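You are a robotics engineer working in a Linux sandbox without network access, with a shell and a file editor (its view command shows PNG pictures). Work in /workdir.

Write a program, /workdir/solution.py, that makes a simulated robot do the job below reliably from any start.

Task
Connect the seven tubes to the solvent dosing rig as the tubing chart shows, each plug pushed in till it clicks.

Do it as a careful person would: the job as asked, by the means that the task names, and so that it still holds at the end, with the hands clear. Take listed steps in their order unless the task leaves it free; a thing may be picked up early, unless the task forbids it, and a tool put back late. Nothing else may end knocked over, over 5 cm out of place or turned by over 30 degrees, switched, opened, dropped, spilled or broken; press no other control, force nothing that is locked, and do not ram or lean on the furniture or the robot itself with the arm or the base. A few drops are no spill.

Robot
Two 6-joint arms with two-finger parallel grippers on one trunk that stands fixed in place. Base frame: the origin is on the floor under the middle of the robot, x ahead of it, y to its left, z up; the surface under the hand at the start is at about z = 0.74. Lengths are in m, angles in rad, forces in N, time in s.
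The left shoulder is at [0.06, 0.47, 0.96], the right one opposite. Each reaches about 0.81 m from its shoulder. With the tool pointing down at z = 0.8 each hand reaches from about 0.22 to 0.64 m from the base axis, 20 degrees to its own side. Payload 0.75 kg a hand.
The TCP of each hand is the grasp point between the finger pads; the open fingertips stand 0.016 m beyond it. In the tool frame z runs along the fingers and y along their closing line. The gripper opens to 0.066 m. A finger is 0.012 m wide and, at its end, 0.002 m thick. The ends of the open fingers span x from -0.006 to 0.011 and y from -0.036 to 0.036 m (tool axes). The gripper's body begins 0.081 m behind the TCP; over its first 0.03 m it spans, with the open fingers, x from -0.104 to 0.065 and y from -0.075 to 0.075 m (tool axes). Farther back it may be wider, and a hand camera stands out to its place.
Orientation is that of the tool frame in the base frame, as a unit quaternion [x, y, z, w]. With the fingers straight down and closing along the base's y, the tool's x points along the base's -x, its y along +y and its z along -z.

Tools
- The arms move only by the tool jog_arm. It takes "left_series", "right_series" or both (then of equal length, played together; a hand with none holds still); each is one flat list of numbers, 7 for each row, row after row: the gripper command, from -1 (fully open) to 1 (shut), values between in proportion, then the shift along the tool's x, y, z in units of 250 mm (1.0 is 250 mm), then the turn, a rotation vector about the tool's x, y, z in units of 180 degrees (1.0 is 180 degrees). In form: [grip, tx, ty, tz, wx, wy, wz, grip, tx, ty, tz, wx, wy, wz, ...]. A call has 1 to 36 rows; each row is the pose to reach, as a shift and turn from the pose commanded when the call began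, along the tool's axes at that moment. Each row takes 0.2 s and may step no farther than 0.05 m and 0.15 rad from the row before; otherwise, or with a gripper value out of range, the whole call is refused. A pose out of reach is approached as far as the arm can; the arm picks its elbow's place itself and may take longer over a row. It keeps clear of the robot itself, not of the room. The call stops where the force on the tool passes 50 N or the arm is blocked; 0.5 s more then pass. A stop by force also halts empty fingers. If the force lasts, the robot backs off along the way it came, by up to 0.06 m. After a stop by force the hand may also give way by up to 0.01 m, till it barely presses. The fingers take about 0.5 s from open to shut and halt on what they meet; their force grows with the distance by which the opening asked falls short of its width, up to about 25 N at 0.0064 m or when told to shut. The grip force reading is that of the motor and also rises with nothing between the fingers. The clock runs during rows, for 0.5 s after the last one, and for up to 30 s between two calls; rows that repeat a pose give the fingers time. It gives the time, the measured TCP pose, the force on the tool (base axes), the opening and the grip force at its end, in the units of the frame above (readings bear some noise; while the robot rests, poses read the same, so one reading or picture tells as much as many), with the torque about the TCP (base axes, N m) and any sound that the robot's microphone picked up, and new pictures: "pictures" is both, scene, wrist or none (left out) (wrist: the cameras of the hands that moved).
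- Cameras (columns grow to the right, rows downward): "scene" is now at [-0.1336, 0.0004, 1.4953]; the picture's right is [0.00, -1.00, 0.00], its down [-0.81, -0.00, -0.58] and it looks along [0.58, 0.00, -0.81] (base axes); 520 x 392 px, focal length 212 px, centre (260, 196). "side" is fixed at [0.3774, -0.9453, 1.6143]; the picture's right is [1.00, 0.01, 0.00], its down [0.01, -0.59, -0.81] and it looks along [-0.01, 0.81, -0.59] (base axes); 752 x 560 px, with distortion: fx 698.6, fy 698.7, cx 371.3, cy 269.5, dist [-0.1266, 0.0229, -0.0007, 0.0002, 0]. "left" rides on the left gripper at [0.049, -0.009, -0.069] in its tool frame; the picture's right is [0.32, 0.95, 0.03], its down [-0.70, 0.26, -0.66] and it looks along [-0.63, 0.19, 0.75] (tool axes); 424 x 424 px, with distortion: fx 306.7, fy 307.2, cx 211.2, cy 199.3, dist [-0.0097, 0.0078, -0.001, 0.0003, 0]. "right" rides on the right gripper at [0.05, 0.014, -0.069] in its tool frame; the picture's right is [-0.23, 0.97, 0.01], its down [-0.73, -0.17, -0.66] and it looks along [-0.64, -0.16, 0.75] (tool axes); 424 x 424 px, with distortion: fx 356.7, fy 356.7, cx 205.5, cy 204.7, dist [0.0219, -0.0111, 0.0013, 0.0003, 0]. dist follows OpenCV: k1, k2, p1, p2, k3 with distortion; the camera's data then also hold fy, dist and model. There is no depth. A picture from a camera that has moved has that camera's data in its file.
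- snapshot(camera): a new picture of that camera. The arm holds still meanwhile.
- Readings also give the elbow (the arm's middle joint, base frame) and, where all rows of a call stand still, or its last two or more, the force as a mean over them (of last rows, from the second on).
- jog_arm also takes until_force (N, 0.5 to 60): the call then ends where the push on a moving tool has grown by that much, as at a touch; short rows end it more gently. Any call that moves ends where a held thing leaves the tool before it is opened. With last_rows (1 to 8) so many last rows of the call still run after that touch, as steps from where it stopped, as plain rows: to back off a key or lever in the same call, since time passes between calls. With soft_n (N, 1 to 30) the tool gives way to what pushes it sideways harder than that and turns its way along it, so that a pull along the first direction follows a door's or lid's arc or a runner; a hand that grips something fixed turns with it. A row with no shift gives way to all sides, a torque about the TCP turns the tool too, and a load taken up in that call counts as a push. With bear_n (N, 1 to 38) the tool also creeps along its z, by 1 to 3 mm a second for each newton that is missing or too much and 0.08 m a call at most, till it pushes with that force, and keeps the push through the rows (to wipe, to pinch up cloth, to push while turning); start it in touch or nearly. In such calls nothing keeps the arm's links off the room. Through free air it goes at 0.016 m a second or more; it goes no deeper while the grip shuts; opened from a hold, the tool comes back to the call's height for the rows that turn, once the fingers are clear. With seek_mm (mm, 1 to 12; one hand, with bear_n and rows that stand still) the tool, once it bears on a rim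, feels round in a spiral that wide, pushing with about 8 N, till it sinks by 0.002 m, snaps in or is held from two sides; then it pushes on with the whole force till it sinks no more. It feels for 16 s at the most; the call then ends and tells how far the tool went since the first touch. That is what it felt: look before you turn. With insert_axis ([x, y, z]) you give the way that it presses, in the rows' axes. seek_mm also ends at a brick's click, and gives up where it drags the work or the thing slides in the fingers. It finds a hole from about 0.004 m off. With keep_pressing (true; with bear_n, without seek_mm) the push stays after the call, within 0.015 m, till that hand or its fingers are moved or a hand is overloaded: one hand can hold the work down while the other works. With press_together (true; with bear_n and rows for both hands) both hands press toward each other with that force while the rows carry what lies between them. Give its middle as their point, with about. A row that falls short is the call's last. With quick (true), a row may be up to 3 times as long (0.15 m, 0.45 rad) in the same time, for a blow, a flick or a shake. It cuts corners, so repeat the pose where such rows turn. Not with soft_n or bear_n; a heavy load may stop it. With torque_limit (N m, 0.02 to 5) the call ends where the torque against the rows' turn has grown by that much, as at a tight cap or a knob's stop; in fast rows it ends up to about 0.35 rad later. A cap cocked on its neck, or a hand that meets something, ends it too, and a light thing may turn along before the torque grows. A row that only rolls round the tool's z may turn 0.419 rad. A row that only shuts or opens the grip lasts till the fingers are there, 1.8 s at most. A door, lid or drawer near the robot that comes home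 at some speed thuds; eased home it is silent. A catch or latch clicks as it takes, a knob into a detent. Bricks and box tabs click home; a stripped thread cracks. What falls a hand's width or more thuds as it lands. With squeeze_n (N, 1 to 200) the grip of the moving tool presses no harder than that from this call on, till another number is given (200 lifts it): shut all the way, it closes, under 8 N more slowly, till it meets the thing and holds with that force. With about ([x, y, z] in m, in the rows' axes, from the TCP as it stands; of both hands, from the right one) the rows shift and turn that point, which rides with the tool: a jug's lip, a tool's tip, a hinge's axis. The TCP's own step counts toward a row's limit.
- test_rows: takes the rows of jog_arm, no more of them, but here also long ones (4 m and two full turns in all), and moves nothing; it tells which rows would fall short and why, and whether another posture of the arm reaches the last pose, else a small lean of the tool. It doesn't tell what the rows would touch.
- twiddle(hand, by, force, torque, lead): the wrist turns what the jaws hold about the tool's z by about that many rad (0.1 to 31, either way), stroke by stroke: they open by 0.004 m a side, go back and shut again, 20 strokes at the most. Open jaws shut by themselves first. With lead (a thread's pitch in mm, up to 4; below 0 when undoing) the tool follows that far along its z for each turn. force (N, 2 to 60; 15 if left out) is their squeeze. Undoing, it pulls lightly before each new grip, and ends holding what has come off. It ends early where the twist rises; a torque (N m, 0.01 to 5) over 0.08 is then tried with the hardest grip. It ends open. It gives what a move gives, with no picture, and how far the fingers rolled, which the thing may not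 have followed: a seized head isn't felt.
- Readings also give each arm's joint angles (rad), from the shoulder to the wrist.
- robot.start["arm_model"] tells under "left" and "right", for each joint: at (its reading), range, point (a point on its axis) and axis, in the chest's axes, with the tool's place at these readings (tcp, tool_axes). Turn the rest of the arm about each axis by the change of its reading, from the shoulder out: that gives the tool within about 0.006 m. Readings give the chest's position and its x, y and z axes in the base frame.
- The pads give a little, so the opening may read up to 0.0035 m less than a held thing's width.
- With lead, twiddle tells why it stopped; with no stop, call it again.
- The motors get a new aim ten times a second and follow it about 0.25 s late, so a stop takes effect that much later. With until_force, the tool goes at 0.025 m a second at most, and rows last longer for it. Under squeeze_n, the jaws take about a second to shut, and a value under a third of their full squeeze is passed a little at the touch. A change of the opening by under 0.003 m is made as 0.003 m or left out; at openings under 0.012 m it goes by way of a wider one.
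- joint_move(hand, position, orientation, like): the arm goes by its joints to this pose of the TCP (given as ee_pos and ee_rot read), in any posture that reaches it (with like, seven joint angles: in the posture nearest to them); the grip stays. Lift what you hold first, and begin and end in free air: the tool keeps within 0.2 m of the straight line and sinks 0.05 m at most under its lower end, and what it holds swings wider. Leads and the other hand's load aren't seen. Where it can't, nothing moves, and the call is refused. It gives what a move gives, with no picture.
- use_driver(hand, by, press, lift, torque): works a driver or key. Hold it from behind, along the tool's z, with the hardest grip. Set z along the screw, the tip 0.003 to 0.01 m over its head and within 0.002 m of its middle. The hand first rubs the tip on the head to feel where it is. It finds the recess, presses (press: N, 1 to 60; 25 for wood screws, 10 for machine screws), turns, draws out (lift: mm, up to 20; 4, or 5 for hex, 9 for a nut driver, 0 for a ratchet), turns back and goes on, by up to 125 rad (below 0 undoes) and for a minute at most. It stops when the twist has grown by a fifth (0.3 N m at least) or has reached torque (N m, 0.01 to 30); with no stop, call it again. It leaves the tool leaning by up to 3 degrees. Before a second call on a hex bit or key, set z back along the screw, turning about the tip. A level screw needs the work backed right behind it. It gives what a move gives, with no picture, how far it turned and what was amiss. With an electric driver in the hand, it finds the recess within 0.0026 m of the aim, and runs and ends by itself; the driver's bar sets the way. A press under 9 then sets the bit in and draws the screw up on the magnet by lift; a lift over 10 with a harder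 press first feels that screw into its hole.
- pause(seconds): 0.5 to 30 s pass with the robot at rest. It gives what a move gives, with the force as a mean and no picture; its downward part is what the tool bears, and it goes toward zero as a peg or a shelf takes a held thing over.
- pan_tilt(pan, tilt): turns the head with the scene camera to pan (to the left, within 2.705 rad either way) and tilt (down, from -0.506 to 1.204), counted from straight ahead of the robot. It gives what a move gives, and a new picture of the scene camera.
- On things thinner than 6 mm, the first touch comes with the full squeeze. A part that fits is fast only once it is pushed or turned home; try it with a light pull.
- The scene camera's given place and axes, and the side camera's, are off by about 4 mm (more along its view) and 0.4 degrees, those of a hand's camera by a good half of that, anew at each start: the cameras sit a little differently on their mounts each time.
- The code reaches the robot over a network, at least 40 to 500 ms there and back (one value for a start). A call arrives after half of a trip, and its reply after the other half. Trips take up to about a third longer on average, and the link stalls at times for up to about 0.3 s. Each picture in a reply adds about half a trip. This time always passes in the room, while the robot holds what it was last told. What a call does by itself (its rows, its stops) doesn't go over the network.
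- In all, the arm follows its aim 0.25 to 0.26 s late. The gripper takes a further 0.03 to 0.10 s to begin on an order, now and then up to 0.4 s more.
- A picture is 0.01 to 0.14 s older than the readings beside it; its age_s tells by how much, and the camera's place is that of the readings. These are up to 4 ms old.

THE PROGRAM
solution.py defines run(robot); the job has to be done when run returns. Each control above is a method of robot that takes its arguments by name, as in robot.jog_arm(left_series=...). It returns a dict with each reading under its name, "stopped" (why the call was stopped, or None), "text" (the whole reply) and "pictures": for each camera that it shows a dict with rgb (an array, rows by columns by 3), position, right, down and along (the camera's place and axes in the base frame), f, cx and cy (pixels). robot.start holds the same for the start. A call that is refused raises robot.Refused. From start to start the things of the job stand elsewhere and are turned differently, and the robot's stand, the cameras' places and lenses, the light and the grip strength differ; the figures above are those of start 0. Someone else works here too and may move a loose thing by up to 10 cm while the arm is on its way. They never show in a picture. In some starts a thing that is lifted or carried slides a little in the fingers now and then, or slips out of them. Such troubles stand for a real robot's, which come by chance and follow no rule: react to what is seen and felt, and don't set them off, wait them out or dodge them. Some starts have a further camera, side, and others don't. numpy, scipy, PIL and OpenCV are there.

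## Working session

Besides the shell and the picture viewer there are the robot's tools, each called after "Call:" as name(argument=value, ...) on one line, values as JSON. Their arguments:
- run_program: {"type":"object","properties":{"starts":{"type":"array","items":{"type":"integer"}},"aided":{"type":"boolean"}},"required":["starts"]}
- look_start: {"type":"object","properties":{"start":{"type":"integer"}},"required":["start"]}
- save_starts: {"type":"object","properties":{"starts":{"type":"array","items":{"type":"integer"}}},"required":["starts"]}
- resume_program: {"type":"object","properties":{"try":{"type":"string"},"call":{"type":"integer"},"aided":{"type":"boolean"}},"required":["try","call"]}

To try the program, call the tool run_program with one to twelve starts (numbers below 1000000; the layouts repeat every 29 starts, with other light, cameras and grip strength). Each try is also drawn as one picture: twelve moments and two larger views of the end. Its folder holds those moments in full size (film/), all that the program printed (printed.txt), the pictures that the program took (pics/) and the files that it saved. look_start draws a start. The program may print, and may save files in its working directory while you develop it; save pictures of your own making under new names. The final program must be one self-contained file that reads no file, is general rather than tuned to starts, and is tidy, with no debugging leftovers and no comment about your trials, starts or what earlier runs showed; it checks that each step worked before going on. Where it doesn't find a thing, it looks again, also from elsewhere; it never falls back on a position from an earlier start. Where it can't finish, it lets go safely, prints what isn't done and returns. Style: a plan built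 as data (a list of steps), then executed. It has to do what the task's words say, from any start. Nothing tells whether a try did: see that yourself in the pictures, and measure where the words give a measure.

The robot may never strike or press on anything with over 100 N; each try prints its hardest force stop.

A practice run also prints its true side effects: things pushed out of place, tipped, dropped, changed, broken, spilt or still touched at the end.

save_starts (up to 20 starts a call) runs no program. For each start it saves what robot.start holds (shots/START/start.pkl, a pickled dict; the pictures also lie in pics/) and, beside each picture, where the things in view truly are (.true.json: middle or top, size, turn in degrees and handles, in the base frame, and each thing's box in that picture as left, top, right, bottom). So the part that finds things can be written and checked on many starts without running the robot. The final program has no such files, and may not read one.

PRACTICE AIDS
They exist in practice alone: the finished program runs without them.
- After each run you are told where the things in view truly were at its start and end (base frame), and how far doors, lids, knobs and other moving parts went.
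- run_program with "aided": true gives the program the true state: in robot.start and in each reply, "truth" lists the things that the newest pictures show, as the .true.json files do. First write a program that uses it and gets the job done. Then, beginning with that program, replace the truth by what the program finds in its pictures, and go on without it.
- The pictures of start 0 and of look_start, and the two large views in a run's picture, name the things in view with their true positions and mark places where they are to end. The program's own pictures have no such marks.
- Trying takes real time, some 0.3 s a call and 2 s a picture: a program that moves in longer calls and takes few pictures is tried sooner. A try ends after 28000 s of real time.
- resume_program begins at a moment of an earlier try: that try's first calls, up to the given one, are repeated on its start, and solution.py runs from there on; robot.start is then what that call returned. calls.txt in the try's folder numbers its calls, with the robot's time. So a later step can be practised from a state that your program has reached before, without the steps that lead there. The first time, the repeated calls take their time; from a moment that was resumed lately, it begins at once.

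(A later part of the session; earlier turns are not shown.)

```bash
cd /workdir && cat src/c_arm.py src/f_hand.py
```

```text
# ----------------------------------------------------------------------- arms

OPEN, SHUT = 66 * MM, 0.0
FINGERTIPS = np.array([(8, -33.5, 17), (8, 33.5, 17)]) * MM
SAG = np.array([0, 17, 10, 0, -1, 0]) * 1e-3
PLAY = np.array([3.5, 12, 10, 4, 4, 5]) * 1e-3
RUN_UP = np.array([12, 36, 36, 14, 14, 18]) * 1e-3
STIFFNESS = np.array([90.0, 265, 227, 60, 100, 36])
ERROR_SPREAD = np.r_[np.array([1, 1, 1, 3, 3, 3, 0.25, 0.25, 0.25]) * DEG, [2 * MM] * 3]
ROW_SHIFT, ROW_TURN, MOST_ROWS = 0.04, 0.125, 36


class Setback(Exception):
    """A step did not work this time."""


def hand_outline(opening):
    """Corner points of the fingers, the gripper's body and its camera, in the tool frame."""
    fingers = [(x, side * (opening / 2 / MM + y), z)
               for z, xs, thick in ((17, (-3, 8), 2), (0, (-10, 13), 10), (-25, (-21, 20), 18), (-50, (-32, 27), 28))
               for x in xs for y in (0, thick) for side in (-1, 1)]
    rail = product((-40, 20), range(-75, 76, 25), (-74, -100))
    camera = product((65,), (-30, 30), (-70, -95))
    bracket = product((-110, -85, -60), (-25, 25), (-88, -135))
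    wrist = product((-45, 45), (-45, 45), (-160, -240))
    return np.array([*fingers, *rail, *camera, *bracket, *wrist]) * MM


class Arm:
    """One arm: its readings, its calibration and the pose last commanded."""

    def __init__(self, robot, name):
        self.robot, self.name = robot, name
        self.chain = Chain(robot.start["arm_model"][name], robot.start["chest position"])
        self.side = np.sign(self.chain.shoulder[1])
        self.error = np.zeros(12)  # joint offsets, then the camera's turn and shift on its mount
        self.sounds = []
        self.fingers = None
        self.opening = OPEN
        self.take(robot.start)
        self.aim = self.q.copy()
        place, axes = self.chain.pose(self.q)
        self.eye = (robot.start["pictures"][name]["position"] - place) @ axes

    def take(self, reply):
        q = self.chain.from_reading(reply[self.name + "_joint angles"])
        miss = reply[self.name + "_ee_pos"] - self.chain.pose(q)[0]
        levers = self.chain.levers(q)
        self.q = q + levers @ np.linalg.solve(levers.T @ levers + 1e-4 * np.eye(3), miss)
        self.gap = reply[self.name + "_finger_gap"]
        self.sounds.append(str(reply.get("heard") or ""))
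        self.reply = reply

    def heard(self, *words):
        return any(word in sound for word in words for sound in self.sounds)

    @property
    def posture(self):
        """The true joint angles."""
        return self.q + self.error[:6]

    @property
    def place(self):
        return self.chain.pose(self.posture)[0]

    @property
    def axes(self):
        return self.chain.pose(self.posture)[1]

    @property
    def intended(self):
        """The posture that the last command stands for."""
        return self.aim + SAG + self.error[:6]

    def aim_for(self, posture):
        return posture - self.error[:6] - SAG

    def balls(self, posture):
        """Middles of balls, 0.05 m in radius, that cover the forearm and the hand."""
        place, axes = self.chain.pose(posture)
        hand = np.array([(0, 0, -20), (0, 45, -80), (0, -45, -80), (-75, 0, -110), (30, 0, -90), (0, 0, -140)]) * MM
        return np.r_[np.linspace(*self.chain.elbow_and_wrist(posture), 6), place + hand @ axes.T]

    def camera_pose(self, view, error):
        place, axes = self.chain.pose(view.q + error[:6])
        return place + axes @ (view.mount[0] + error[9:]), axes @ turn(error[6:9]) @ view.mount[1]

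    def view(self):
        """The hand camera's picture at this pose, with the camera where it truly is."""
        pictures = self.reply.get("pictures") or {}
        if self.name not in pictures:
            pictures = self.robot.snapshot(camera=self.name)["pictures"]
        view = Picture(pictures[self.name])
        place, axes = self.chain.pose(self.q)
        view.q, view.mount = self.q, ((view.place - place) @ axes, axes.T @ view.axes)
        view.place, view.axes = self.camera_pose(view, self.error)
        view.fingers = self.fingers
        return view

    def swing_to(self, posture):
        """Go by the joints through free air; this also pins down the commanded pose."""
        aim = self.aim_for(posture)
        place, axes = self.chain.pose(aim)
        self.take(self.robot.joint_move(hand=self.name, position=place.tolist(), like=self.chain.to_reading(aim),
                                        orientation=Rotation.from_matrix(axes).as_quat().tolist()))
        self.aim = self.q.copy() if self.reply["stopped"] else aim

    def play(self, aims, opening=None, picture=False):
        """Run the motors through a list of aims, a row each."""
        if opening is not None:
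            self.opening = opening
        aims = self.in_short_steps(aims)
        for first in range(0, len(aims), MOST_ROWS):
            part = aims[first:first + MOST_ROWS]
            origin, frame = self.chain.pose(self.aim)
            rows = [(2 * self.opening / -OPEN + 1, *((place - origin) @ frame / 0.25), *(turn_vector(frame.T @ axes) / np.pi))
                    for place, axes in map(self.chain.pose, part)]
            call = {self.name + "_series": np.ravel(rows).tolist()}
            if picture and first + MOST_ROWS >= len(aims):
                call["pictures"] = "wrist"
            self.take(self.robot.jog_arm(**call))
            self.aim = part[-1]
            if self.reply["stopped"]:
                self.aim = self.q.copy()
                raise Setback(f"the {self.name} arm was stopped: {self.reply['stopped']}")

    def in_short_steps(self, aims):
        steps, last = [], self.aim
        for aim in aims:
            steps += self.between(last, aim, 1.15)
            last = aim
        return steps

    def between(self, start, end, stride=1.0):
        """Postures on the joints' straight way to end, close enough to be rows."""
        count = 1
        while True:
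            way = np.linspace(start, end, count + 1)
            poses = [self.chain.pose(q) for q in way]
            widest = max(max(np.linalg.norm(b[0] - a[0]) / ROW_SHIFT, np.linalg.norm(turn_vector(a[1].T @ b[1])) / ROW_TURN)
                         for a, b in zip(poses, poses[1:])) / stride
            if widest <= 1:
                return list(way[1:])
            count = max(count + 1, int(count * widest))

    def straight(self, start, end, shift=ROW_SHIFT):
        """Postures on the TCP's straight way between two postures, or None if the arm can't follow it."""
        (p0, r0), (p1, r1) = self.chain.pose(start), self.chain.pose(end)
        twist = turn_vector(r0.T @ r1)
        count = int(max(np.linalg.norm(p1 - p0) / shift, np.linalg.norm(twist) / ROW_TURN)) + 1
        way = [self.chain.joints(p0 + (p1 - p0) * t, r0 @ turn(twist * t)) for t in np.arange(1, count + 1) / count]
        if min(map(self.chain.ease, way)) < -0.05 or np.abs(np.diff([start, *way], axis=0)).max() > 0.35:
            return None
        return way


class Workspace:
    """Both arms and the rig: finds poses and ways that keep clear of everything fixed."""

    def __init__(self, robot):
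        self.robot = robot
        self.arms = [Arm(robot, "left"), Arm(robot, "right")]
        self.rig = None
        self.seated = set()

    def other(self, arm):
        return self.arms[arm is self.arms[0]]

    def clearance(self, place, axes, opening, seated=None):
        """Room between the hand and the rig, its plugs, the chart and the robot's stand."""
        points = place + hand_outline(opening) @ axes.T
        boxes = np.array([*RIG_BOXES, *(SEATED_BOX + PORT_Y[i] * np.array([0, 0, 1, 1, 0]) for i in seated or self.seated)])
        return min(box_distance(self.rig.local(points), boxes), box_distance(points, ROBOT_STAND) - 0.01)

    def apart(self, arm, posture):
        mine, theirs = arm.balls(posture), self.other(arm).balls(self.other(arm).posture)
        return np.linalg.norm(mine[:, None] - theirs, axis=-1).min() > 0.135

    def reach(self, arm, place, axes, opening, room, seated=None):
        """The posture for a tool pose if it is an easy one with that much room, else None."""
        posture = arm.chain.joints(place, axes)
        if posture is None or min(arm.chain.ease(posture), arm.chain.ease(arm.aim_for(posture))) < 0.05:
            return None
        return posture if self.clearance(place, axes, opening, seated) >= room else None

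    def way(self, arm, goal):
        """Postures that lead to goal, no lower and no nearer to anything than need be."""
        start = arm.intended
        ends = [arm.chain.pose(q) for q in (start, goal)]
        room = min(0.02, *(self.clearance(*pose, arm.opening) - 2 * MM for pose in ends))
        floor = min(self.rig.table + 0.075, *(pose[0][2] - 5 * MM for pose in ends))

        def clear(posture):
            place, axes = arm.chain.pose(posture)
            return place[2] > floor and self.clearance(place, axes, arm.opening) > room and self.apart(arm, posture)

        def leg(a, b):
            return next((way for way in (arm.straight(a, b), arm.between(a, b)) if way and all(map(clear, way))), None)

        direct = leg(start, goal)
        if direct:
            return direct
        for (back, rise), share in product(((0.04, 0.02), (0, 0.06), (0.09, 0.04), (0.04, 0.12), (0.1, 0.2)), (0.5, 0, 1)):
            place, axes = arm.chain.pose(start + share * (goal - start))
            via = self.reach(arm, place - back * self.rig.inward + rise * UP, axes, arm.opening, room)
            first = via is not None and leg(start, via)
            second = first and leg(via, goal)
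            if second:
                return first + second
        raise Setback(f"no clear way for the {arm.name} arm")

    def go(self, arm, goal, opening=None, picture=False, slow=False):
        way = self.way(arm, goal)
        if slow:
            way = [q for a, b in zip([arm.intended] + way, way) for q in ((a + b) / 2, b)]
        arm.play([arm.aim_for(q) for q in way + way[-1:] * picture], opening, picture)

    def draw_up(self, arm, goal, senses, opening=None, picture=False):
        """Go to goal with every joint turning in the given sense at the end; gives the joints' lag."""
        run_up = goal - senses * (RUN_UP - PLAY)
        aims = [arm.aim_for(q) for q in self.way(arm, run_up)]
        arm.play(aims + list(np.linspace(aims[-1], arm.aim_for(goal + senses * PLAY), 3)), opening, picture)
        return arm.posture - arm.aim

    def viewpoint(self, arm, target, distance, yaw, pitch, sight=(0, 0, 0.005)):
        """A posture near the one asked for, from which the camera sees target past the tool point sight."""
        changes = sorted(product((0, 1, -1, 2, -2, 3, -3), (0, 1, -1, 2), (0, 1, -1, 2, -2), (0, 1, 2)),
                         key=lambda change: np.square(change).sum())
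        for d_yaw, d_pitch, roll, d_distance in changes:
            axes = tool_axes(yaw + 0.25 * d_yaw, pitch + 8 * DEG * d_pitch, 14 * DEG * roll)
            place = target - axes @ (arm.eye + (distance + 0.025 * d_distance) * unit(sight - arm.eye))
            posture = self.reach(arm, place, axes, OPEN, 0.025) if place[2] > self.rig.table + 0.06 else None
            if posture is not None and self.apart(arm, posture):
                return posture
        raise Setback(f"the {arm.name} camera can't get a view")

    def look(self, arm, *args, **kwargs):
        self.go(arm, self.viewpoint(arm, *args, **kwargs), OPEN, picture=True)
        return arm.view()

    def rest_posture(self, arm):
        return arm.chain.joints(arm.chain.shoulder + (0.27, 0.03 * arm.side, 0.07), tool_axes(-arm.side * 0.9, 10 * DEG))

    def rest(self, arm):
        if np.abs(arm.intended - self.rest_posture(arm)).max() > 0.05:
            self.go(arm, self.rest_posture(arm), OPEN)


# ---------------------------------------------------------------- calibration

class Calibration:
    """Fits the rig's pose and both arms' errors to the rig's marks and the fingertips as seen."""

    def __init__(self, space):
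        self.space = space
        self.rough = space.rig.state
        self.views = {arm: [] for arm in space.arms}
        self.marks = []
        self.tips = []

    def add(self, arm, view):
        """Take in a view of the rig; gives the number of marks found in it."""
        self.views[arm].append(view)
        fresh = not any(seen[0] is arm for seen in self.marks)
        if fresh and lock_on(view, self.space.rig) < 1.0:
            return 0
        found = {i: find_mark(view, self.space.rig, i, (9 if i < len(PORT_Y) else 14) * MM) for i in range(len(RIG_MARKS))}
        found = {i: pixel for i, pixel in found.items() if pixel is not None}
        if len(found) < (3 if fresh else 1):
            return 0
        self.marks.append((arm, view, list(found), np.array(list(found.values()))))
        self.solve()
        return len(found)

    def add_fingers(self, arm):
        """The open fingers are what stays dark in all views; their tips tie the camera to the hand."""
        views = self.views[arm]
        bright = np.sort([view.value / np.percentile(view.value, 80) for view in views], axis=0)[-2].astype(np.float32)
        arm.fingers = cv2.dilate(cv2.morphologyEx(np.uint8(bright < 0.5), cv2.MORPH_OPEN, np.ones((5, 5))),
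                                 np.ones((9, 9))) > 0
        x, y = square_grid(3 * MM, 0.1 * MM)
        corner = (y < 0) | (x > -0.22 * y)
        x, y = square_grid(11 * MM, 0.1 * MM)
        for tip in FINGERTIPS:
            pixels = views[0].project(tip + np.stack([x, np.sign(tip[1]) * y, 0 * x], -1), views[0].mount)
            cell, fit = best_match(cv2.remap(bright, pixels.astype(np.float32), None, cv2.INTER_LINEAR), corner)
            if fit > 0.85:
                self.tips.append((arm, views[0], tip, pixels[cell]))
        self.solve()

    def solve(self):
        arms = self.space.arms

        def misses(x):
            rig, errors = Rig(x[:5]), dict(zip(arms, x[5:].reshape(2, 12)))
            parts = [view.project(rig.at(RIG_MARKS[indices]), arm.camera_pose(view, errors[arm])) - pixels
                     for arm, view, indices, pixels in self.marks]
            parts += [view.project(tip, (view.mount[0] + errors[arm][9:], turn(errors[arm][6:9]) @ view.mount[1])) - pixel
                      for arm, view, tip, pixel in self.tips]
            return np.concatenate([part.ravel() / 0.5 for part in parts] + [(x - prior) / spread])

        prior = np.r_[self.rough, np.zeros(24)]
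        spread = np.r_[0.015, 0.015, 0.01, 0.03, 0.04, ERROR_SPREAD, ERROR_SPREAD]
        fit = least_squares(misses, np.r_[self.space.rig.state, arms[0].error, arms[1].error],
                            x_scale=spread, loss="soft_l1", f_scale=1.5, max_nfev=15, ftol=1e-3)
        self.space.rig = Rig(fit.x[:5])
        arms[0].error, arms[1].error = fit.x[5:].reshape(2, 12)
        self.miss = np.median(np.abs(fit.fun[:-len(prior)]))


# ------------------------------------------------------------------- handling
< truncated lines 314-320 >
...s as a rake, facing the rig or leaning sideways:
# yaw, pitch and roll in degrees, and how near to the rig the tips can then get.
RAKES = ([(yaw, pitch, roll, 13 * MM) for pitch, yaw, roll in product((30, 38, 45), (0, 20, -20), (0, 12, -12))]
         + [(side * yaw, pitch, -side * roll, 3 * MM)
            for pitch, roll, yaw, side in product((5, 15, 25, -10), (33, 39, 43), (90, 80), (1, -1))])


@dataclass
class Hold:
    """How a plug sits in the fingers: its middle in the tool frame, and the tool's pitch to it."""
    colour: str
    middle: np.ndarray
    pitch: float

    @property
    def axis(self):
        return np.array([-np.cos(self.pitch), 0.0, np.sin(self.pitch)])


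def tip_drop(axes, opening):
    """How far the lowest fingertip corner is under the TCP."""
    return -(hand_outline(opening)[:8] @ axes[2]).min()


class Handling:
    """The things that a hand does with a plug."""

    def __init__(self, space):
        self.space = space

    def on_table(self, arm, place, axes, opening, room=4 * MM):
        """The posture with the TCP over place and the fingertips on the table, or None."""
        drop = tip_drop(axes, opening)
        low = np.r_[place[:2], self.space.rig.table + drop]
        posture = self.space.reach(arm, low, axes, opening, room)
        if posture is None or (hand_outline(opening)[32:] @ axes[2]).min() + drop < 0.012:
            return None
        clear = all(self.space.reach(arm, low + rise * UP, axes, opening, room) is not None for rise in (0.025, 0.05))
        return posture if clear else None

    def pick_posture(self, arm, place, yaw, pitch, roll, opening=PICK_OPENING):
        axes = tool_axes(yaw, pitch, roll)
        return self.on_table(arm, place - GRIP_DEPTH * axes[:, 2], axes, opening, room=7 * MM)

    @cache
    def port_roll(self, arm, port, pitch):
        """The least roll about the plug with which the arm can work at a port between its neighbours, or None."""
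        rig = self.space.rig
        neighbours = {port - 1, port + 1} & set(range(len(PORT_Y)))
        for roll in np.array([0, 7, -7, 14, -14, 21, -21]) * DEG:
            axes = tool_axes(rig.yaw, pitch, roll)
            home = rig.port(port) - GRIP_DEPTH * axes[:, 2] - 12 * MM * rig.inward
            if all(self.space.reach(arm, home - out * rig.inward, axes, 13 * MM, room, neighbours) is not None
                   for out, room in ((0, 2 * MM), (0.04, 2 * MM), (-0.012, -1))):
                return roll
        return None

    def nearest_first(self, place):
        return sorted(self.space.arms, key=lambda arm: np.linalg.norm(arm.chain.shoulder - place))

    def way_to_insert(self, place, yaw, port, favourite=None):
        """Arm and posture that best pick a plug so that it can go on into its port, or None."""
        ways = []
        for arm, pitch in product(self.space.arms, np.array([30, 25, 35, 40, 45]) * DEG):
            port_roll = self.port_roll(arm, port, pitch)
            for roll in np.array([0, 8, -8, 15, -15]) * DEG if port_roll is not None else ():
                posture = self.pick_posture(arm, place, yaw, pitch, roll)
                if posture is not None:
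                    stretch = np.linalg.norm(arm.chain.shoulder - self.space.rig.port(port))
                    cost = abs(pitch - 30 * DEG) + abs(port_roll) + 3 * abs(roll) + stretch + 0.1 * (arm is not favourite)
                    ways.append((cost, (arm, posture)))
                    break
        return min(ways, key=lambda way: way[0], default=(0, None))[1]

    def way_to_drag(self, place, yaw, shift, twist, opening):
        """Arm and postures to take what lies at place and lay it down shifted and turned, or None."""
        for roll, pitch, arm, flip in product(np.array([0, 9, -9]) * DEG, np.array([12, 0, 25, 38]) * DEG,
                                              self.nearest_first(place + shift / 2), (0, np.pi)):
            posture = self.pick_posture(arm, place, yaw + flip, pitch, roll, opening)
            if posture is not None:
                goal = self.pick_posture(arm, place + shift, yaw + flip + twist, pitch, 0, opening)
                if goal is not None and abs(goal[5] - posture[5]) < 2.8:
                    return arm, posture, goal
        return None

    def way_to_rake(self, place, shift):
        """Arm and postures to set the shut fingertips behind the tube at place and shift them, or None."""
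        rig = self.space.rig
        gap = max(-rig.local(place)[0], 5 * MM)
        for (yaw, pitch, roll, nearest), arm in product(RAKES, self.nearest_first(place)):
            axes = tool_axes(rig.yaw + yaw * DEG, pitch * DEG, roll * DEG)
            behind = place + min(0.011, gap - nearest) * rig.inward - axes @ FINGERTIPS.mean(0)
            posture = self.on_table(arm, behind, axes, SHUT, room=0) if gap > 1.4 * nearest else None
            goal = None if posture is None else self.on_table(arm, place + shift - axes @ FINGERTIPS.mean(0), axes, SHUT)
            if goal is not None:
                return arm, posture, goal
        return None

    def lower(self, arm, posture, opening, press=2.5, slant=0.0):
        """Come down from above till the fingertips rest on the table."""
        place, axes = arm.chain.pose(posture)
        up = UP - slant * self.space.rig.inward
        self.space.go(arm, arm.chain.joints(place + 0.05 * up, axes), opening)
        above = arm.chain.joints(place + 0.018 * up, axes)
        senses = np.where(posture >= above, 1.0, -1.0)
        senses[0] = np.sign(arm.chain.levers(posture)[0] @ self.space.rig.inward)
        aim = arm.aim_for(above + senses * PLAY)
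        arm.play(np.linspace(aim - senses * RUN_UP, aim, 3))
        aim = posture - (arm.posture - arm.aim) - arm.chain.levers(posture) @ UP * press / STIFFNESS
        arm.play([(arm.aim + aim) / 2, aim])
        note('lowered', np.round((arm.place - place) @ rot_z(np.arctan2(axes[0, 1], -axes[1, 1]) + np.pi) * 1e3, 1), np.round(turn_vector(axes.T @ arm.axes) / DEG, 1), arm.reply[arm.name + '_wrist_force'])

    def shift(self, arm, by, opening=None, picture=False):
        """Move the hand straight by a vector, or by as much of it as the arm can."""
        for share in (1, 0.7, 0.4, 0):
            goal = arm.chain.joints(arm.place + share * by, arm.axes)
            way = goal is not None and arm.straight(arm.posture, goal, 0.02)
            if way:
                return arm.play([arm.aim_for(q) for q in way], opening, picture)

    def pick(self, arm, plug, posture):
        """Take a plug off the table."""
        self.lower(arm, posture, PICK_OPENING)
        table = arm.place[2] - tip_drop(arm.axes, PICK_OPENING)
        arm.play([arm.aim] * 3, SHUT)
        middle = (np.r_[plug.place[:2], table + PLUG_HEIGHT * self.space.rig.scale] - arm.place) @ arm.axes
        axis = heading(plug.yaw) @ arm.axes
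        hold = Hold(plug.colour, middle * (1, 0, 1), np.arctan2(axis[2], -axis[0]))
        note('gripped', plug.colour, 'table', round((table - self.space.rig.table) * 1e3, 1), 'mid', np.round(middle * 1e3, 1), 'pitch', round(hold.pitch / DEG, 1), 'gap', arm.gap, arm.reply[arm.name + '_finger_force'])
        self.check_grip(arm)
        self.shift(arm, CARRY_HEIGHT * UP)
        self.check_grip(arm)
        return hold

    def check_grip(self, arm):
        if arm.gap < 8 * MM:
            raise Setback("the fingers hold no plug")

    def drag(self, arm, posture, goal, opening):
        """Take a plug or a bit of tube, carry it low over the table and lay it down."""
        self.lower(arm, posture, opening)
        arm.play([arm.aim] * 3, SHUT)
        note('pinched', arm.gap, round((arm.place[2] - tip_drop(arm.axes, arm.gap) - self.space.rig.table) * 1e3, 1))
        if arm.gap < 0.8 * MM:
            raise Setback("the fingers missed the tube")
        self.shift(arm, 0.03 * UP)
        self.lay_down(arm, goal, 0.03)

    def lay_down(self, arm, posture, height):
        place, axes = arm.chain.pose(posture)
        self.space.go(arm, arm.chain.joints(place + height * UP, axes), slow=True)
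        arm.play([arm.aim_for(arm.chain.joints(place + rise * UP, axes)) for rise in np.linspace(height, -4 * MM, 4)[1:]])
        self.let_go(arm, 0.07 * UP)

    def let_go(self, arm, away):
        arm.play([arm.aim] * 2, LOOSE_OPENING)
        self.shift(arm, away)

    def rake(self, arm, posture, goal):
        """Set the shut fingertips down behind a tube and draw it over the table."""
        self.lower(arm, posture, SHUT, press=1.0, slant=0.35)
        way = arm.straight(posture, goal, 0.012)
        if not way:
            raise Setback("the arm can't draw the tube out")
        senses = np.sign(goal - posture)
        arm.play([arm.aim_for(q + senses * PLAY) - arm.chain.levers(q) @ UP * 3 / STIFFNESS for q in way])
        note('raked', np.round((arm.place - arm.chain.pose(posture)[0]) * 1e3, 1), arm.reply[arm.name + '_wrist_force'])
        self.shift(arm, 0.07 * UP)

    def insert(self, arm, hold, port):
        """Carry the held plug to a port, feel its pin into the hole and push till it clicks."""
        rig = self.space.rig
        roll = next((r for r in (self.port_roll(arm, port, hold.pitch + d * DEG) for d in (0, 2, -2, 4, -4)) if r is not None), None)
        if roll is None:
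            raise Setback("the port is out of reach with this grip")
        feeler = Feeler(self.space, arm, hold, port, tool_axes(rig.yaw, hold.pitch, roll))
        feeler.draw_up()
        self.check_grip(arm)
        face = feeler.probe((0, 9 * MM), sweep=False)
        feeler.tip += hold.axis * (1.0 * MM - face)
        for attempt, offset in enumerate(SEARCH):
            self.check_grip(arm)
            if feeler.probe(offset, sweep=attempt > 0) > 2.5 * MM:
                break
        else:
            feeler.back_out()
            raise Setback("the pin didn't find the hole")
        if not feeler.push():
            feeler.back_out()
            raise Setback("the plug didn't click")
        self.let_go(arm, 0.05 * (UP - 0.3 * rig.inward))

    def take_at_port(self, arm, colour, port, depth):
        """Take hold of a plug that hangs loose in its port, and draw it out."""
        rig = self.space.rig
        pitch = 28 * DEG
        axes = tool_axes(rig.yaw, pitch, self.port_roll(arm, port, pitch) or 0.0)
        middle = rig.port(port) + (depth - PIN_TIP * rig.scale) * rig.inward
        self.lower(arm, arm.chain.joints(middle - GRIP_DEPTH * axes[:, 2], axes), LOOSE_OPENING + 2 * MM, press=0)
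        arm.play([arm.aim] * 3, SHUT)
        hold = Hold(colour, (middle - arm.place) @ arm.axes * (1, 0, 1), pitch)
        self.check_grip(arm)
        Feeler(self.space, arm, hold, port, axes).back_out()
        return hold


class Feeler:
    """Fine moves of a held plug at a port.

    The joints stick and give, so each approach ends with all of them turning the
    same way, and a force is made by aiming each joint ahead by its own give.
    """

    def __init__(self, space, arm, hold, port, axes):
        self.space, self.rig, self.arm, self.axes = space, space.rig, arm, axes
        self.hole = self.rig.port(port)
        self.tip = hold.middle + PIN_TIP * self.rig.scale * hold.axis
        self.senses = np.sign(self.posture(0) - self.posture(-0.01))
        self.give = arm.chain.levers(self.posture(0)) @ self.rig.axes / STIFFNESS[:, None]
        self.lag = SAG + arm.error[:6]
        self.dbg = (hold, port)

    def posture(self, depth, offset=(0, 0)):
        posture = self.arm.chain.joints(self.hole + self.rig.axes @ (depth, *offset) - self.axes @ self.tip, self.axes)
        if posture is None:
            raise Setback("the port is out of reach with this grip")
        return posture

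    def pin(self):
        """The pin's tip from the hole, in the rig's axes."""
        return (self.arm.place + self.arm.axes @ self.tip - self.hole) @ self.rig.axes

    def aim(self, depth, offset, push=0.0, stir=(0, 0), beat=0):
        force = (push, stir[0] * np.cos(beat * np.pi / 2), stir[1] * np.sin(beat * np.pi / 2))
        return self.posture(depth, offset) - self.lag + self.give @ force

    def draw_up(self):
        self.space.go(self.arm, self.posture(-0.025, (0, CARRY_HEIGHT - PORT_OVER_TABLE + PLUG_HEIGHT)), slow=True)
        self.lag = self.space.draw_up(self.arm, self.posture(-0.016, (0, 9 * MM)), self.senses, picture=True)
        note('drawn', self.dbg[0].colour, self.dbg[1], np.round(self.pin() * 1e3, 1), self.arm.gap, hold=self.dbg[0].__dict__, port=self.dbg[1], pin=self.pin())

    def line_up(self, offset):
        for _ in range(3):
            aim = self.aim(-4 * MM, offset)
            back = aim - self.senses * np.maximum(np.abs(aim - self.aim(-0.02, offset)), RUN_UP)
            self.arm.play([back, back, (back + aim) / 2, aim])
            self.lag = self.arm.posture - self.arm.aim
            note('  lined', np.round(self.pin() * 1e3, 1), pin=self.pin())
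            if np.linalg.norm(self.pin()[1:] - offset) < (0.8 * MM if offset[1] < 0.008 else 2 * MM):
                return

    def probe(self, offset, sweep):
        """Press the pin lightly at an offset from the hole; gives how deep it got."""
        self.line_up(offset)
        if sweep:
            aims = [self.aim(min(3, i - 3) * MM, offset, max(0, i - 6) * 0.3, (3, 4.5), i) for i in range(1, 17)]
        else:
            aims = [self.aim(depth * MM, offset) for depth in (-2, 0, 1.5, 3)]
            aims += [self.aim(3 * MM, offset, 2 + i / 4, (1.5, 3), i) for i in range(8)]
        self.arm.play(aims + [self.aim(3 * MM, offset, 4)])
        note(' probe', np.round(np.array(offset) * 1e3, 1), sweep, np.round(self.pin() * 1e3, 1), self.arm.reply[self.arm.name + '_wrist_force'], self.arm.gap, pin=self.pin())
        return self.pin()[0]

    def push(self):
        """Push ever harder, stirring against the friction, till the plug clicks."""
        self.arm.sounds.clear()
        for low, high in zip(PUSHES, PUSHES[1:]):
            depth, *offset = self.pin() + (2 * MM, 0, 0)
            aims = [self.aim(depth, offset, low + (high - low) * i / 8, (1.5, 4.5), i) for i in range(1, 9)]
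            with suppress(Setback):
                self.arm.play(aims + [self.aim(depth, offset, high)])
            note(' push', high, np.round(self.pin() * 1e3, 1), self.arm.reply[self.arm.name + '_wrist_force'], self.arm.gap)
            if self.arm.heard("snap", "click") or self.pin()[0] > 0.016 or self.arm.gap < 8 * MM:
                break
        slack = self.arm.aim_for(self.arm.posture)
        self.arm.play([(self.arm.aim + slack) / 2, slack])
        note(' slack', np.round(self.pin() * 1e3, 1), pin=self.pin())
        return self.arm.heard("snap", "click")

    def back_out(self):
        offset = self.pin()[1:]
        self.arm.play([self.aim(depth * MM, offset, push) for depth, push in ((0, -3), (-5, -8), (-15, -10), (-30, -6), (-45, -4))])
```

```bash
cd /workdir && cat dev/tail.py dev/build.sh dev/load.py dev/top.py dev/brief.py dev/show.py; tail -5 solution.py
```

```text
# ==== DEV ====
import pickle as _pk, time as _tm, traceback as _tb
np.set_printoptions(precision=4, suppress=True, linewidth=200)
_OUT = open('out.txt', 'w'); _LOG = []; _NOTES = []
def note(*a, **k):
    print(f"[{len(_LOG)-1} {_LOG[-1][2].get('clock', '') if _LOG else ''}]", *a, file=_OUT, flush=True)
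    if k: _NOTES.append((len(_LOG)-1, a[0], _pk.loads(_pk.dumps(k))))
class _Proxy:
    def __init__(s, r):
        s._r = r; s.start = r.start; s.Refused = r.Refused; s._keep('start', {}, r.start)
    def _keep(s, n, k, o):
        _LOG.append((n, k, {**o, 'pictures': {c: {a: b for a, b in p.items() if a != 'rgb'} for c, p in (o.get('pictures') or {}).items()}}))
        if o.get('stopped') or o.get('heard'): note('   !!', n, o.get('stopped') or '', o.get('heard') or '')
    def __getattr__(s, n):
        def f(**k):
            try: o = getattr(s._r, n)(**k)
            except s.Refused as e: note('REFUSED', n, e); raise
            s._keep(n, k, o); return o
        return f
_run = run
def run(robot):
    try: _run(_Proxy(robot))
    except Exception: note(_tb.format_exc()); print(_tb.format_exc()[-600:])
    finally:
        note('cpu', _tm.process_time()); _pk.dump((_LOG, _NOTES), open('log.pkl', 'wb'))
cd /workdir; cat src/*.py > solution.py; echo "$1" >> solution.py; cat dev/tail.py >> solution.py; python3 -c "import ast;ast.parse(open('solution.py').read())"
import pickle,sys,json,time,glob,os
for _f in sorted(glob.glob('/workdir/src/*.py')): exec(compile(open(_f).read(),_f,'exec'))
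np.set_printoptions(precision=3,suppress=True,linewidth=200)
def note(*a,**k): pass
class Try:
    def __init__(s,name):
        s.d=f'/workdir/runs/{name}'; s.name=name; s.log,s.notes=pickle.load(open(s.d+'/log.pkl','rb')); s.file={}
        for c in ('left','right','scene'):
            F=sorted(glob.glob(f'{s.d}/pics/*_{c}.png'),key=lambda f:int(os.path.basename(f).split('_')[0])); I=[i for i,l in enumerate(s.log) if c in l[2]['pictures']]
            for i,f in zip(I,F): s.file[i,c]=f
        s.start=s.log[0][2]; s.sp=Workspace(s)
        c=[n for n in s.notes if n[1]=='cal'][-1][2]; s.sp.rig=s.rig=Rig(c['rig'])
        for a,e,f in zip(s.sp.arms,c['err'],c['fingers']): a.error=e; a.fingers=f
        s.out=open(s.d+'/out.txt').read().split('\n')
    def calls(s,word): return [int(l[1:].split()[0]) for l in s.out if word in l and l.startswith('[')]
    def rgb(s,i,c): return cv2.imread(s.file[i,c])[...,::-1].copy()
    def arm(s,i):
        n,k,o=s.log[i]; a=s.sp.arms['right_series' in k or k.get('hand')=='right' or k.get('camera')=='right']
        while 'left_ee_pos' not in s.log[i][2]: i-=1
        for b in s.sp.arms: b.take(s.log[i][2])
        return a
    def view(s,i):
        a=s.arm(i); a.reply=dict(pictures={a.name:dict(s.log[i][2]['pictures'][a.name],rgb=s.rgb(i,a.name))}); v=a.view(); v.raw=s.rgb(i,a.name); return v
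def tile(ims,cols,out='v/a.png',size=None,labels=None):
    ims=[np.uint8(np.clip(i*255,0,255)) if i.dtype!=np.uint8 else i for i in ims]; ims=[np.dstack([i]*3) if i.ndim==2 else i for i in ims]
    if size: ims=[cv2.resize(i,size,interpolation=cv2.INTER_CUBIC if size[0]>i.shape[1] else cv2.INTER_AREA) for i in ims]
    ims=[i.copy() for i in ims]
    for i,l in zip(ims,labels or []): cv2.putText(i,str(l),(3,13),0,0.45,(255,0,255),1)
    ims+=[ims[0]*0]*(-len(ims)%cols); cv2.imwrite('/workdir/'+out,np.vstack([np.hstack(ims[i:i+cols]) for i in range(0,len(ims),cols)])[...,::-1])
def job(T):
    J=Job(T); J.space=T.sp; J.hands=Handling(T.sp); J.busy=T.sp.arms[0]; J.planner=Planner(J.hands)
    J.connections=[Connection(dict(zip('roygbpk',COLOURS))[c],i) for i,c in enumerate('royyrobgpkkgbp')]; return J
exec(open('/workdir/dev/load.py').read())
# top.py cols mm_per_px try [calls...]
cols=int(sys.argv[1]); res=float(sys.argv[2])*MM; ims=[];L=[]
def top(T,i):
    v=T.view(i); x,y=np.meshgrid(np.arange(0.04,-0.34,-res),np.arange(0.42,-0.42,-res),indexing='ij')
    im=v.sample(v.rgb,T.rig.at(np.stack([x,y,0*x-PORT_OVER_TABLE+0.006],-1))); return np.clip(im/np.percentile(im,97),0,1)
args=sys.argv[3:]
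for k,a in enumerate(args):
    if '_' in a:
        T=Try(a); S=T.calls('survey'); mv={int(l[1:].split()[0]):' '.join(l.split()[3:9]).replace('tube to','') for l in T.out if 'MOVE' in l}
        if k+1==len(args) or '_' in args[k+1]: I=S
        else: continue
    else:
        lo,_,hi=a.partition('-'); I=[i for i in S if int(lo)<=i<=int(hi or lo)]
    for i in I: ims.append(top(T,i)); L.append(f'{T.name[9:]} {i} '+mv.get(i,''))
tile(ims,cols,labels=L)
import sys,re
for n in sys.argv[1:]:
    out=[];last=None;rep=0
    for l in open(f'/workdir/runs/{n}/out.txt'):
        m=re.match(r'\[(\d+) ([\d.]*)\]\s+(.*)',l)
        if not m:
            if 'Error' in l: out.append(l.strip())
            continue
        c,t,s=m.groups()
        if s.startswith('MOVE'):
            w=s.replace(' tube to ',' ').replace('tank ','T').replace('valve ','V').replace('pump IN','P').split()
            out.append(f'| {c} {"" if w[1]=="insert" else w[1]+" "}{w[2][:3]}>{w[3]}{w[4][0]}')
        elif s.startswith('SETBACK'):
            k=next((k for k in ('blocked','left the tool','limit at','where it was','hold no plug',"didn't click",'find the hole','as it lies','no clear way','get a view','out of reach') if k in s),s[8:][-40:])
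            out.append(f'!{c}:{k}')
        elif 'REFUSED' in s: out.append(f'!{c}:'+s[:60])
        elif '!!' in s and 'snap' not in s and 'stopped' not in s: out.append(f'({c} {s[11:].strip()[:30]})')
    print('==',n,' '.join(out)[:2200])
exec(open('/workdir/dev/load.py').read())
ims=[];L=[]
for a in sys.argv[3:]:
    if '_' in a: T=Try(a); continue
    lo,_,hi=a.partition('-')
    for (i,c),f in sorted(T.file.items()):
        if int(lo)<=i<=int(hi or lo): im=T.rgb(i,c); ims.append(im if c=='scene' else im[::-1,::-1]); L.append(f'{T.name[9:]} {i} {c}')
tile(ims,int(sys.argv[1]),size=(int(sys.argv[2]),)*2,labels=L)
def run(robot):
    try: _run(_Proxy(robot))
    except Exception: note(_tb.format_exc()); print(_tb.format_exc()[-600:])
    finally:
        note('cpu', _tm.process_time()); _pk.dump((_LOG, _NOTES), open('log.pkl', 'wb'))
```

Call:
run_program(starts=[0,4,23,27], aided=true)

```text
start 0: the program ran to its end; ended at 1149 s after 483 calls; force stops 0; side effects: none; picture: runs/012_start0/film.png
truly, at the start (base frame, m): red tube middle [0.35, 0.201, 0.744]; red tube plug middle [0.343, 0.425, 0.746], turned -30.0 degrees; red tube plug middle [0.371, -0.027, 0.746], turned -8.0 degrees; orange tube middle [0.237, 0.025, 0.742]; orange tube plug middle [0.24, 0.25, 0.746], turned 17.0 degrees; orange tube plug middle [0.226, -0.195, 0.746], turned 34.0 degrees; yellow tube middle [0.441, 0.159, 0.742]; yellow tube plug middle [0.489, 0.385, 0.746], turned -4.0 degrees; yellow tube plug middle [0.376, -0.061, 0.746], turned -26.0 degrees; green tube middle [0.338, 0.034, 0.747]; green tube plug middle [0.301, 0.257, 0.746], turned 13.0 degrees; green tube plug middle [0.356, -0.195, 0.746], turned -176.0 degrees; blue tube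 middle [0.447, 0.064, 0.743]; blue tube plug middle [0.486, 0.288, 0.746], turned -4.0 degrees; blue tube plug middle [0.441, -0.164, 0.746], turned -5.0 degrees; purple tube middle [0.274, 0.22, 0.742]
truly, at the end (base frame, m): red tube middle [0.397, 0.311, 0.763]; red tube plug middle [0.504, 0.223, 0.784], turned 90.0 degrees; orange tube middle [0.396, 0.298, 0.765]; orange tube plug middle [0.506, 0.373, 0.784], turned -90.0 degrees; orange tube plug middle [0.502, 0.192, 0.784], turned 94.0 degrees; yellow tube middle [0.389, 0.284, 0.76]; yellow tube plug middle [0.505, 0.312, 0.784], turned -90.0 degrees; yellow tube plug middle [0.504, 0.254, 0.784], turned 90.0 degrees; green tube middle [0.392, 0.033, 0.761]; green tube plug middle [0.502, 0.13, 0.784], turned -89.0 degrees; green tube plug middle [0.499, -0.076, 0.784], turned 90.0 degrees; blue tube middle [0.408, 0.016, 0.765]; blue tube plug middle [0.503, 0.161, 0.784], turned 93.0 degrees; blue tube plug middle [0.499, -0.136, 0.784], turned -91.0 degrees; purple tube middle [0.404, -0.047, 0.767]; purple tube plug middle [0.502, 0.099, 0.784], turned -91.0 degrees
Not done: []

start 4: the program ran to its end; ended at 1891 s after 689 calls; force stops 0; side effects: none; picture: runs/012_start4/film.png
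truly, at the start (base frame, m): red tube middle [0.438, 0.21, 0.735]; red tube plug middle [0.49, 0.428, 0.737], turned 18.0 degrees; red tube plug middle [0.398, -0.015, 0.736], turned -1.0 degrees; orange tube middle [0.298, 0.119, 0.733]; orange tube plug middle [0.313, 0.349, 0.736], turned -4.0 degrees; orange tube plug middle [0.285, -0.11, 0.736], turned -9.0 degrees; yellow tube middle [0.473, 0.206, 0.733]; yellow tube plug middle [0.539, 0.406, 0.736], turned -61.0 degrees; yellow tube plug middle [0.449, -0.018, 0.736], turned -25.0 degrees; green tube middle [0.367, -0.016, 0.733]; green tube plug middle [0.389, 0.212, 0.736], turned -3.0 degrees; green tube plug middle [0.398, -0.237, 0.736], turned 27.0 degrees; blue tube middle [0.525, 0.047, 0.733]; blue tube plug middle [0.511, 0.275, 0.736], turned 13.0 degrees; blue tube plug middle [0.485, -0.177, 0.736], turned -20.0 degrees; purple tube middle [0.335, 0.125, 0.733]
truly, at the end (base frame, m): red tube middle [0.407, 0.481, 0.737]; red tube plug middle [0.395, 0.708, 0.736], turned 27.0 degrees; red tube plug middle [0.429, 0.26, 0.737], turned 43.0 degrees; orange tube middle [0.364, 0.373, 0.733]; orange tube plug middle [0.412, 0.598, 0.736], turned -8.0 degrees; orange tube plug middle [0.295, 0.153, 0.736], turned -26.0 degrees; yellow tube middle [0.462, 0.308, 0.752]; yellow tube plug middle [0.574, 0.3, 0.773], turned 86.0 degrees; yellow tube plug middle [0.569, 0.244, 0.773], turned 81.0 degrees; green tube middle [0.449, 0.015, 0.75]; green tube plug middle [0.561, 0.125, 0.773], turned -89.0 degrees; green tube plug middle [0.547, -0.073, 0.773], turned 87.0 degrees; blue tube middle [0.457, 0.016, 0.748]; blue tube plug middle [0.563, 0.154, 0.773], turned -89.0 degrees; blue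 tube plug middle [0.543, -0.131, 0.773], turned 88.0 degrees; purple tube middle [0.442, -0.015, 0.751]
Not done: ['red tube to tank 1', 'orange tube to tank 2', 'red tube to valve 2', 'orange tube to valve 3', 'purple tube to valve 6']

start 23: the program ran to its end; ended at 2106 s after 747 calls; force stops 0; side effects: none; picture: runs/012_start23/film.png
truly, at the start (base frame, m): red tube middle [0.423, 0.192, 0.753]; red tube plug middle [0.388, 0.393, 0.756], turned 44.0 degrees; red tube plug middle [0.423, -0.028, 0.755], turned 23.0 degrees; orange tube middle [0.341, 0.002, 0.752]; orange tube plug middle [0.267, 0.22, 0.755], turned 9.0 degrees; orange tube plug middle [0.411, -0.215, 0.755], turned 3.0 degrees; yellow tube middle [0.482, 0.175, 0.752]; yellow tube plug middle [0.488, 0.362, 0.755], turned -73.0 degrees; yellow tube plug middle [0.444, -0.034, 0.755], turned -33.0 degrees; green tube middle [0.363, 0.129, 0.753]; green tube plug middle [0.382, 0.351, 0.755], turned 2.0 degrees; green tube plug middle [0.287, -0.078, 0.755], turned -12.0 degrees; blue tube middle [0.56, 0.101, 0.752]; blue tube plug middle [0.555, 0.333, 0.755], turned 1.0 degrees; blue tube plug middle [0.564, -0.13, 0.755], turned 1.0 degrees; purple tube middle [0.341, 0.25, 0.752]
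truly, at the end (base frame, m): red tube middle [0.392, 0.179, 0.752]; red tube plug middle [0.378, 0.405, 0.755], turned 2.0 degrees; red tube plug middle [0.342, -0.039, 0.755], turned -24.0 degrees; orange tube middle [0.336, 0.33, 0.752]; orange tube plug middle [0.303, 0.55, 0.755], turned 12.0 degrees; orange tube plug middle [0.386, 0.119, 0.755], turned 39.0 degrees; yellow tube middle [0.451, 0.343, 0.765]; yellow tube plug middle [0.551, 0.335, 0.793], turned -88.0 degrees; yellow tube plug middle [0.441, 0.324, 0.757], turned -170.0 degrees; green tube middle [0.379, -0.059, 0.753]; green tube plug middle [0.4, 0.14, 0.755], turned 26.0 degrees; green tube plug middle [0.336, -0.252, 0.755], turned 36.0 degrees; blue tube middle [0.462, 0.035, 0.77]; blue tube plug middle [0.554, 0.184, 0.793], turned -87.0 degrees; blue tube plug middle [0.558, -0.112, 0.793], turned 92.0 degrees; purple tube middle [0.376, -0.006, 0.757]
Not done: ['red tube to tank 1', 'orange tube to tank 2', 'yellow tube to valve 1', 'red tube to valve 2', 'orange tube to valve 3', 'green tube to valve 5', 'purple tube to valve 6', 'black tube to valve OUT', 'black tube to pump IN', 'green tube to tank 4', 'purple tube to tank 6']

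start 27: the program ran to its end; ended at 1821 s after 567 calls; force stops 1, the hardest at 52 N; side effects: dosing black tube a is still touched; picture: runs/012_start27/film.png
truly, at the start (base frame, m): red tube middle [0.49, 0.313, 0.738]; red tube plug middle [0.452, 0.541, 0.741], turned 9.0 degrees; red tube plug middle [0.536, 0.086, 0.742], turned 15.0 degrees; orange tube middle [0.318, 0.057, 0.738]; orange tube plug middle [0.258, 0.275, 0.741], turned 32.0 degrees; orange tube plug middle [0.337, -0.173, 0.741], turned -1.0 degrees; yellow tube middle [0.523, 0.206, 0.738]; yellow tube plug middle [0.527, 0.438, 0.741], turned -1.0 degrees; yellow tube plug middle [0.52, -0.026, 0.741], turned -1.0 degrees; green tube middle [0.386, 0.067, 0.738]; green tube plug middle [0.448, -0.153, 0.741], turned 2.0 degrees; blue tube middle [0.441, 0.068, 0.738]; blue tube plug middle [0.446, 0.266, 0.742], turned -55.0 degrees; blue tube plug middle [0.537, -0.133, 0.741], turned 9.0 degrees; purple tube middle [0.328, 0.183, 0.738]; purple tube plug middle [0.307, 0.413, 0.741], turned 6.0 degrees
truly, at the end (base frame, m): red tube middle [0.447, 0.359, 0.75]; red tube plug middle [0.415, 0.582, 0.742], turned -174.0 degrees; red tube plug middle [0.45, 0.185, 0.747], turned -81.0 degrees; orange tube middle [0.427, 0.274, 0.75]; orange tube plug middle [0.387, 0.485, 0.743], turned 17.0 degrees; orange tube plug middle [0.339, 0.089, 0.742], turned 132.0 degrees; yellow tube middle [0.425, 0.345, 0.753]; yellow tube plug middle [0.529, 0.347, 0.78], turned -87.0 degrees; yellow tube plug middle [0.532, 0.289, 0.78], turned 95.0 degrees; green tube middle [0.43, -0.045, 0.738]; green tube plug middle [0.376, 0.18, 0.742], turned 15.0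 degrees; green tube plug middle [0.464, -0.274, 0.741], turned 1.0 degrees; blue tube middle [0.434, 0.03, 0.748]; blue tube plug middle [0.471, 0.233, 0.743], turned -36.0 degrees; blue tube plug middle [0.554, -0.102, 0.78], turned -88.0 degrees; purple tube middle [0.344, 0.208, 0.739]
Not done: ['red tube to tank 1', 'orange tube to tank 2', 'red tube to valve 2', 'orange tube to valve 3', 'blue tube to valve 4', 'green tube to valve 5', 'purple tube to valve 6', 'black tube to valve OUT', 'black tube to pump IN', 'green tube to tank 4', 'purple tube to tank 6']
```

```bash
cd /workdir && python3 dev/brief.py 012_start0 012_start4 012_start23 012_start27; sed -n 1,22p src/f_hand.py
```

```text
== 012_start0 | 24 drag bla>Pr | 37 drag blu>T5l | 50 drag gre>T4r | 63 drag yel>T3l | 76 drag ora>T2l | 89 drag pur>T6r | 102 yel>T3l | 124 yel>V1l | 147 drag blu>V4l | 160 red>T1l | 180 red>V2l | 208 drag bla>Pr | 221 bla>VOUTl | 241 bla>Pr | 262 drag blu>T5r | 275 gre>V5l | 296 gre>T4r | 318 blu>V4l | 339 blu>T5r | 361 pur>T6r | 381 pur>V6l | 403 drag ora>T2l | 416 drag ora>T2l | 429 ora>V3l | 449 ora>T2l
== 012_start4 | 24 drag yel>T3l | 37 drag red>V2l | 51 drag bla>Pr | 66 drag bla>VOUTl | 78 drag yel>V1l | 91 drag red>T1l | 104 drag blu>T5r | 117 gre>T4r !138:didn't click | 148 drag yel>T3l | 163 drag gre>V5l | 179 drag ora>T2l | 196 bla>Pr | 221 drag bla>VOUTl | 237 drag bla>VOUTl | 252 bla>VOUTl !254:where it was | 258 bla>VOUTl !260:where it was | 264 drag bla>VOUTl | 279 bla>VOUTl | 303 gre>V5l | 329 gre>T4r | 350 blu>V4l | 374 blu>T5r | 395 yel>V1l | 418 yel>T3l | 441 pur>T6r | 462 pur>V6l !496:find the hole | 504 drag red>T1l | 518 pur>V6l !546:didn't click | 554 drag pur>V6l !559:purple the fingers missed the tube | 565 drag pur>V6l | 579 pur>V6l !603:find the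 hole | 611 drag pur>V6l !616:purple the fingers missed the tube | 622 drag pur>V6l !627:purple the fingers missed the tube | 633 pur>V6l !659:find the hole | 667 drag pur>V6l | 681 drag pur>V6l !686:purple the fingers missed the tube
== 012_start23 | 26 drag gre>T4r | 43 drag bla>Pr !49:black the fingers missed the tube | 57 drag bla>Pr | 72 drag yel>T3l | 88 drag bla>Pr | 102 drag red>V2l | 117 drag ora>T2l | 132 drag pur>T6l | 146 drag ora>V3l | 160 drag pur>T6l | 177 rake blu>V4l | 190 drag ora>V3l | 205 drag bla>VOUTl | 220 drag gre>T4l | 232 rake blu>T5r | 241 blu>T5r | 263 blu>V4l | 286 yel>V1l !321:find the hole | 327 yel>V1l !356:didn't click | 362 rake yel>T3l | 371 pur>T6r !393:didn't click | 403 yel>V1l !436:find the hole | 446 drag yel>T3l | 461 yel>V1l !499:didn't click | 509 drag yel>T3l | 524 yel>V1l !556:find the hole | 564 rake yel>T3l | 575 drag yel>T3l | 590 drag yel>T3l | 605 yel>T3l | 630 drag yel>V1l | 646 yel>V1l !670:didn't click | 679 drag yel>V1l | 694 drag yel>V1l | 710 yel>V1l !730:didn't click | 739 drag yel>V1l !744:yellow the fingers missed the tube
== 012_start27 | 27 drag blu>T5l | 42 drag bla>Pr | 58 drag gre>T4r | 73 rake yel>V1l | 83 drag bla>VOUTl | 98 rake yel>T3l | 110 drag red>T1l | 124 drag ora>T2l | 139 drag yel>T3l | 155 drag red>V2l | 172 blu>V4l !204:find the hole | 212 drag red>T1l | 227 drag blu>T5r | 242 drag bla>VOUTl | 256 drag bla>Pr | 272 drag bla>VOUTr | 287 drag pur>V6l | 302 drag pur>T6r | 317 drag ora>V3l | 331 drag yel>T3l | 345 yel>V1l | 369 yel>T3l | 396 drag gre>T4r | 411 blu>T5r | 436 blu>V4l !442:hold no plug | 449 drag bla>Pl !453:limit at | 460 drag bla>VOUTl !461:where it was | 465 drag bla>Pl !470:black the fingers missed the tube | 476 drag bla>Pl !477:where it was | 481 drag bla>Pl !482:where it was | 487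 blu>V4l !505:didn't click | 513 drag pur>T6l !518:purple the fingers missed the tube | 525 drag red>V2l !530:red the fingers missed the tube | 537 drag pur>T6l !542:purple the fingers missed the tube | 546 drag pur>V6l !552:purple the fingers missed the tube | 559 drag red>T1l !564:red the fingers missed the tube


# ------------------------------------------------------------------- handling

PICK_OPENING, LOOSE_OPENING, TUBE_OPENING = 25 * MM, 20 * MM, 16 * MM
GRIP_DEPTH, CARRY_HEIGHT = 13 * MM, 0.07
PUSHES = (5, 13, 19, 25, 31, 36)
SEARCH = np.array([(0, 0), (0, 0.7), (0, 4), (0, -3), (3, 1), (-3, 1)]) * MM

# Ways to hold the shut fingers as a rake, facing the rig or leaning sideways:
# yaw, pitch and roll in degrees, and how near to the rig the tips can then get.
RAKES = ([(yaw, pitch, roll, 13 * MM) for pitch, yaw, roll in product((30, 38, 45), (0, 20, -20), (0, 12, -12))]
         + [(side * yaw, pitch, -side * roll, 3 * MM)
            for pitch, roll, yaw, side in product((5, 15, 25, -10), (33, 39, 43), (90, 80), (1, -1))])


@dataclass
class Hold:
    """How a plug sits in the fingers: its middle in the tool frame, and the tool's pitch to it."""
    colour: str
    middle: np.ndarray
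    pitch: float
```

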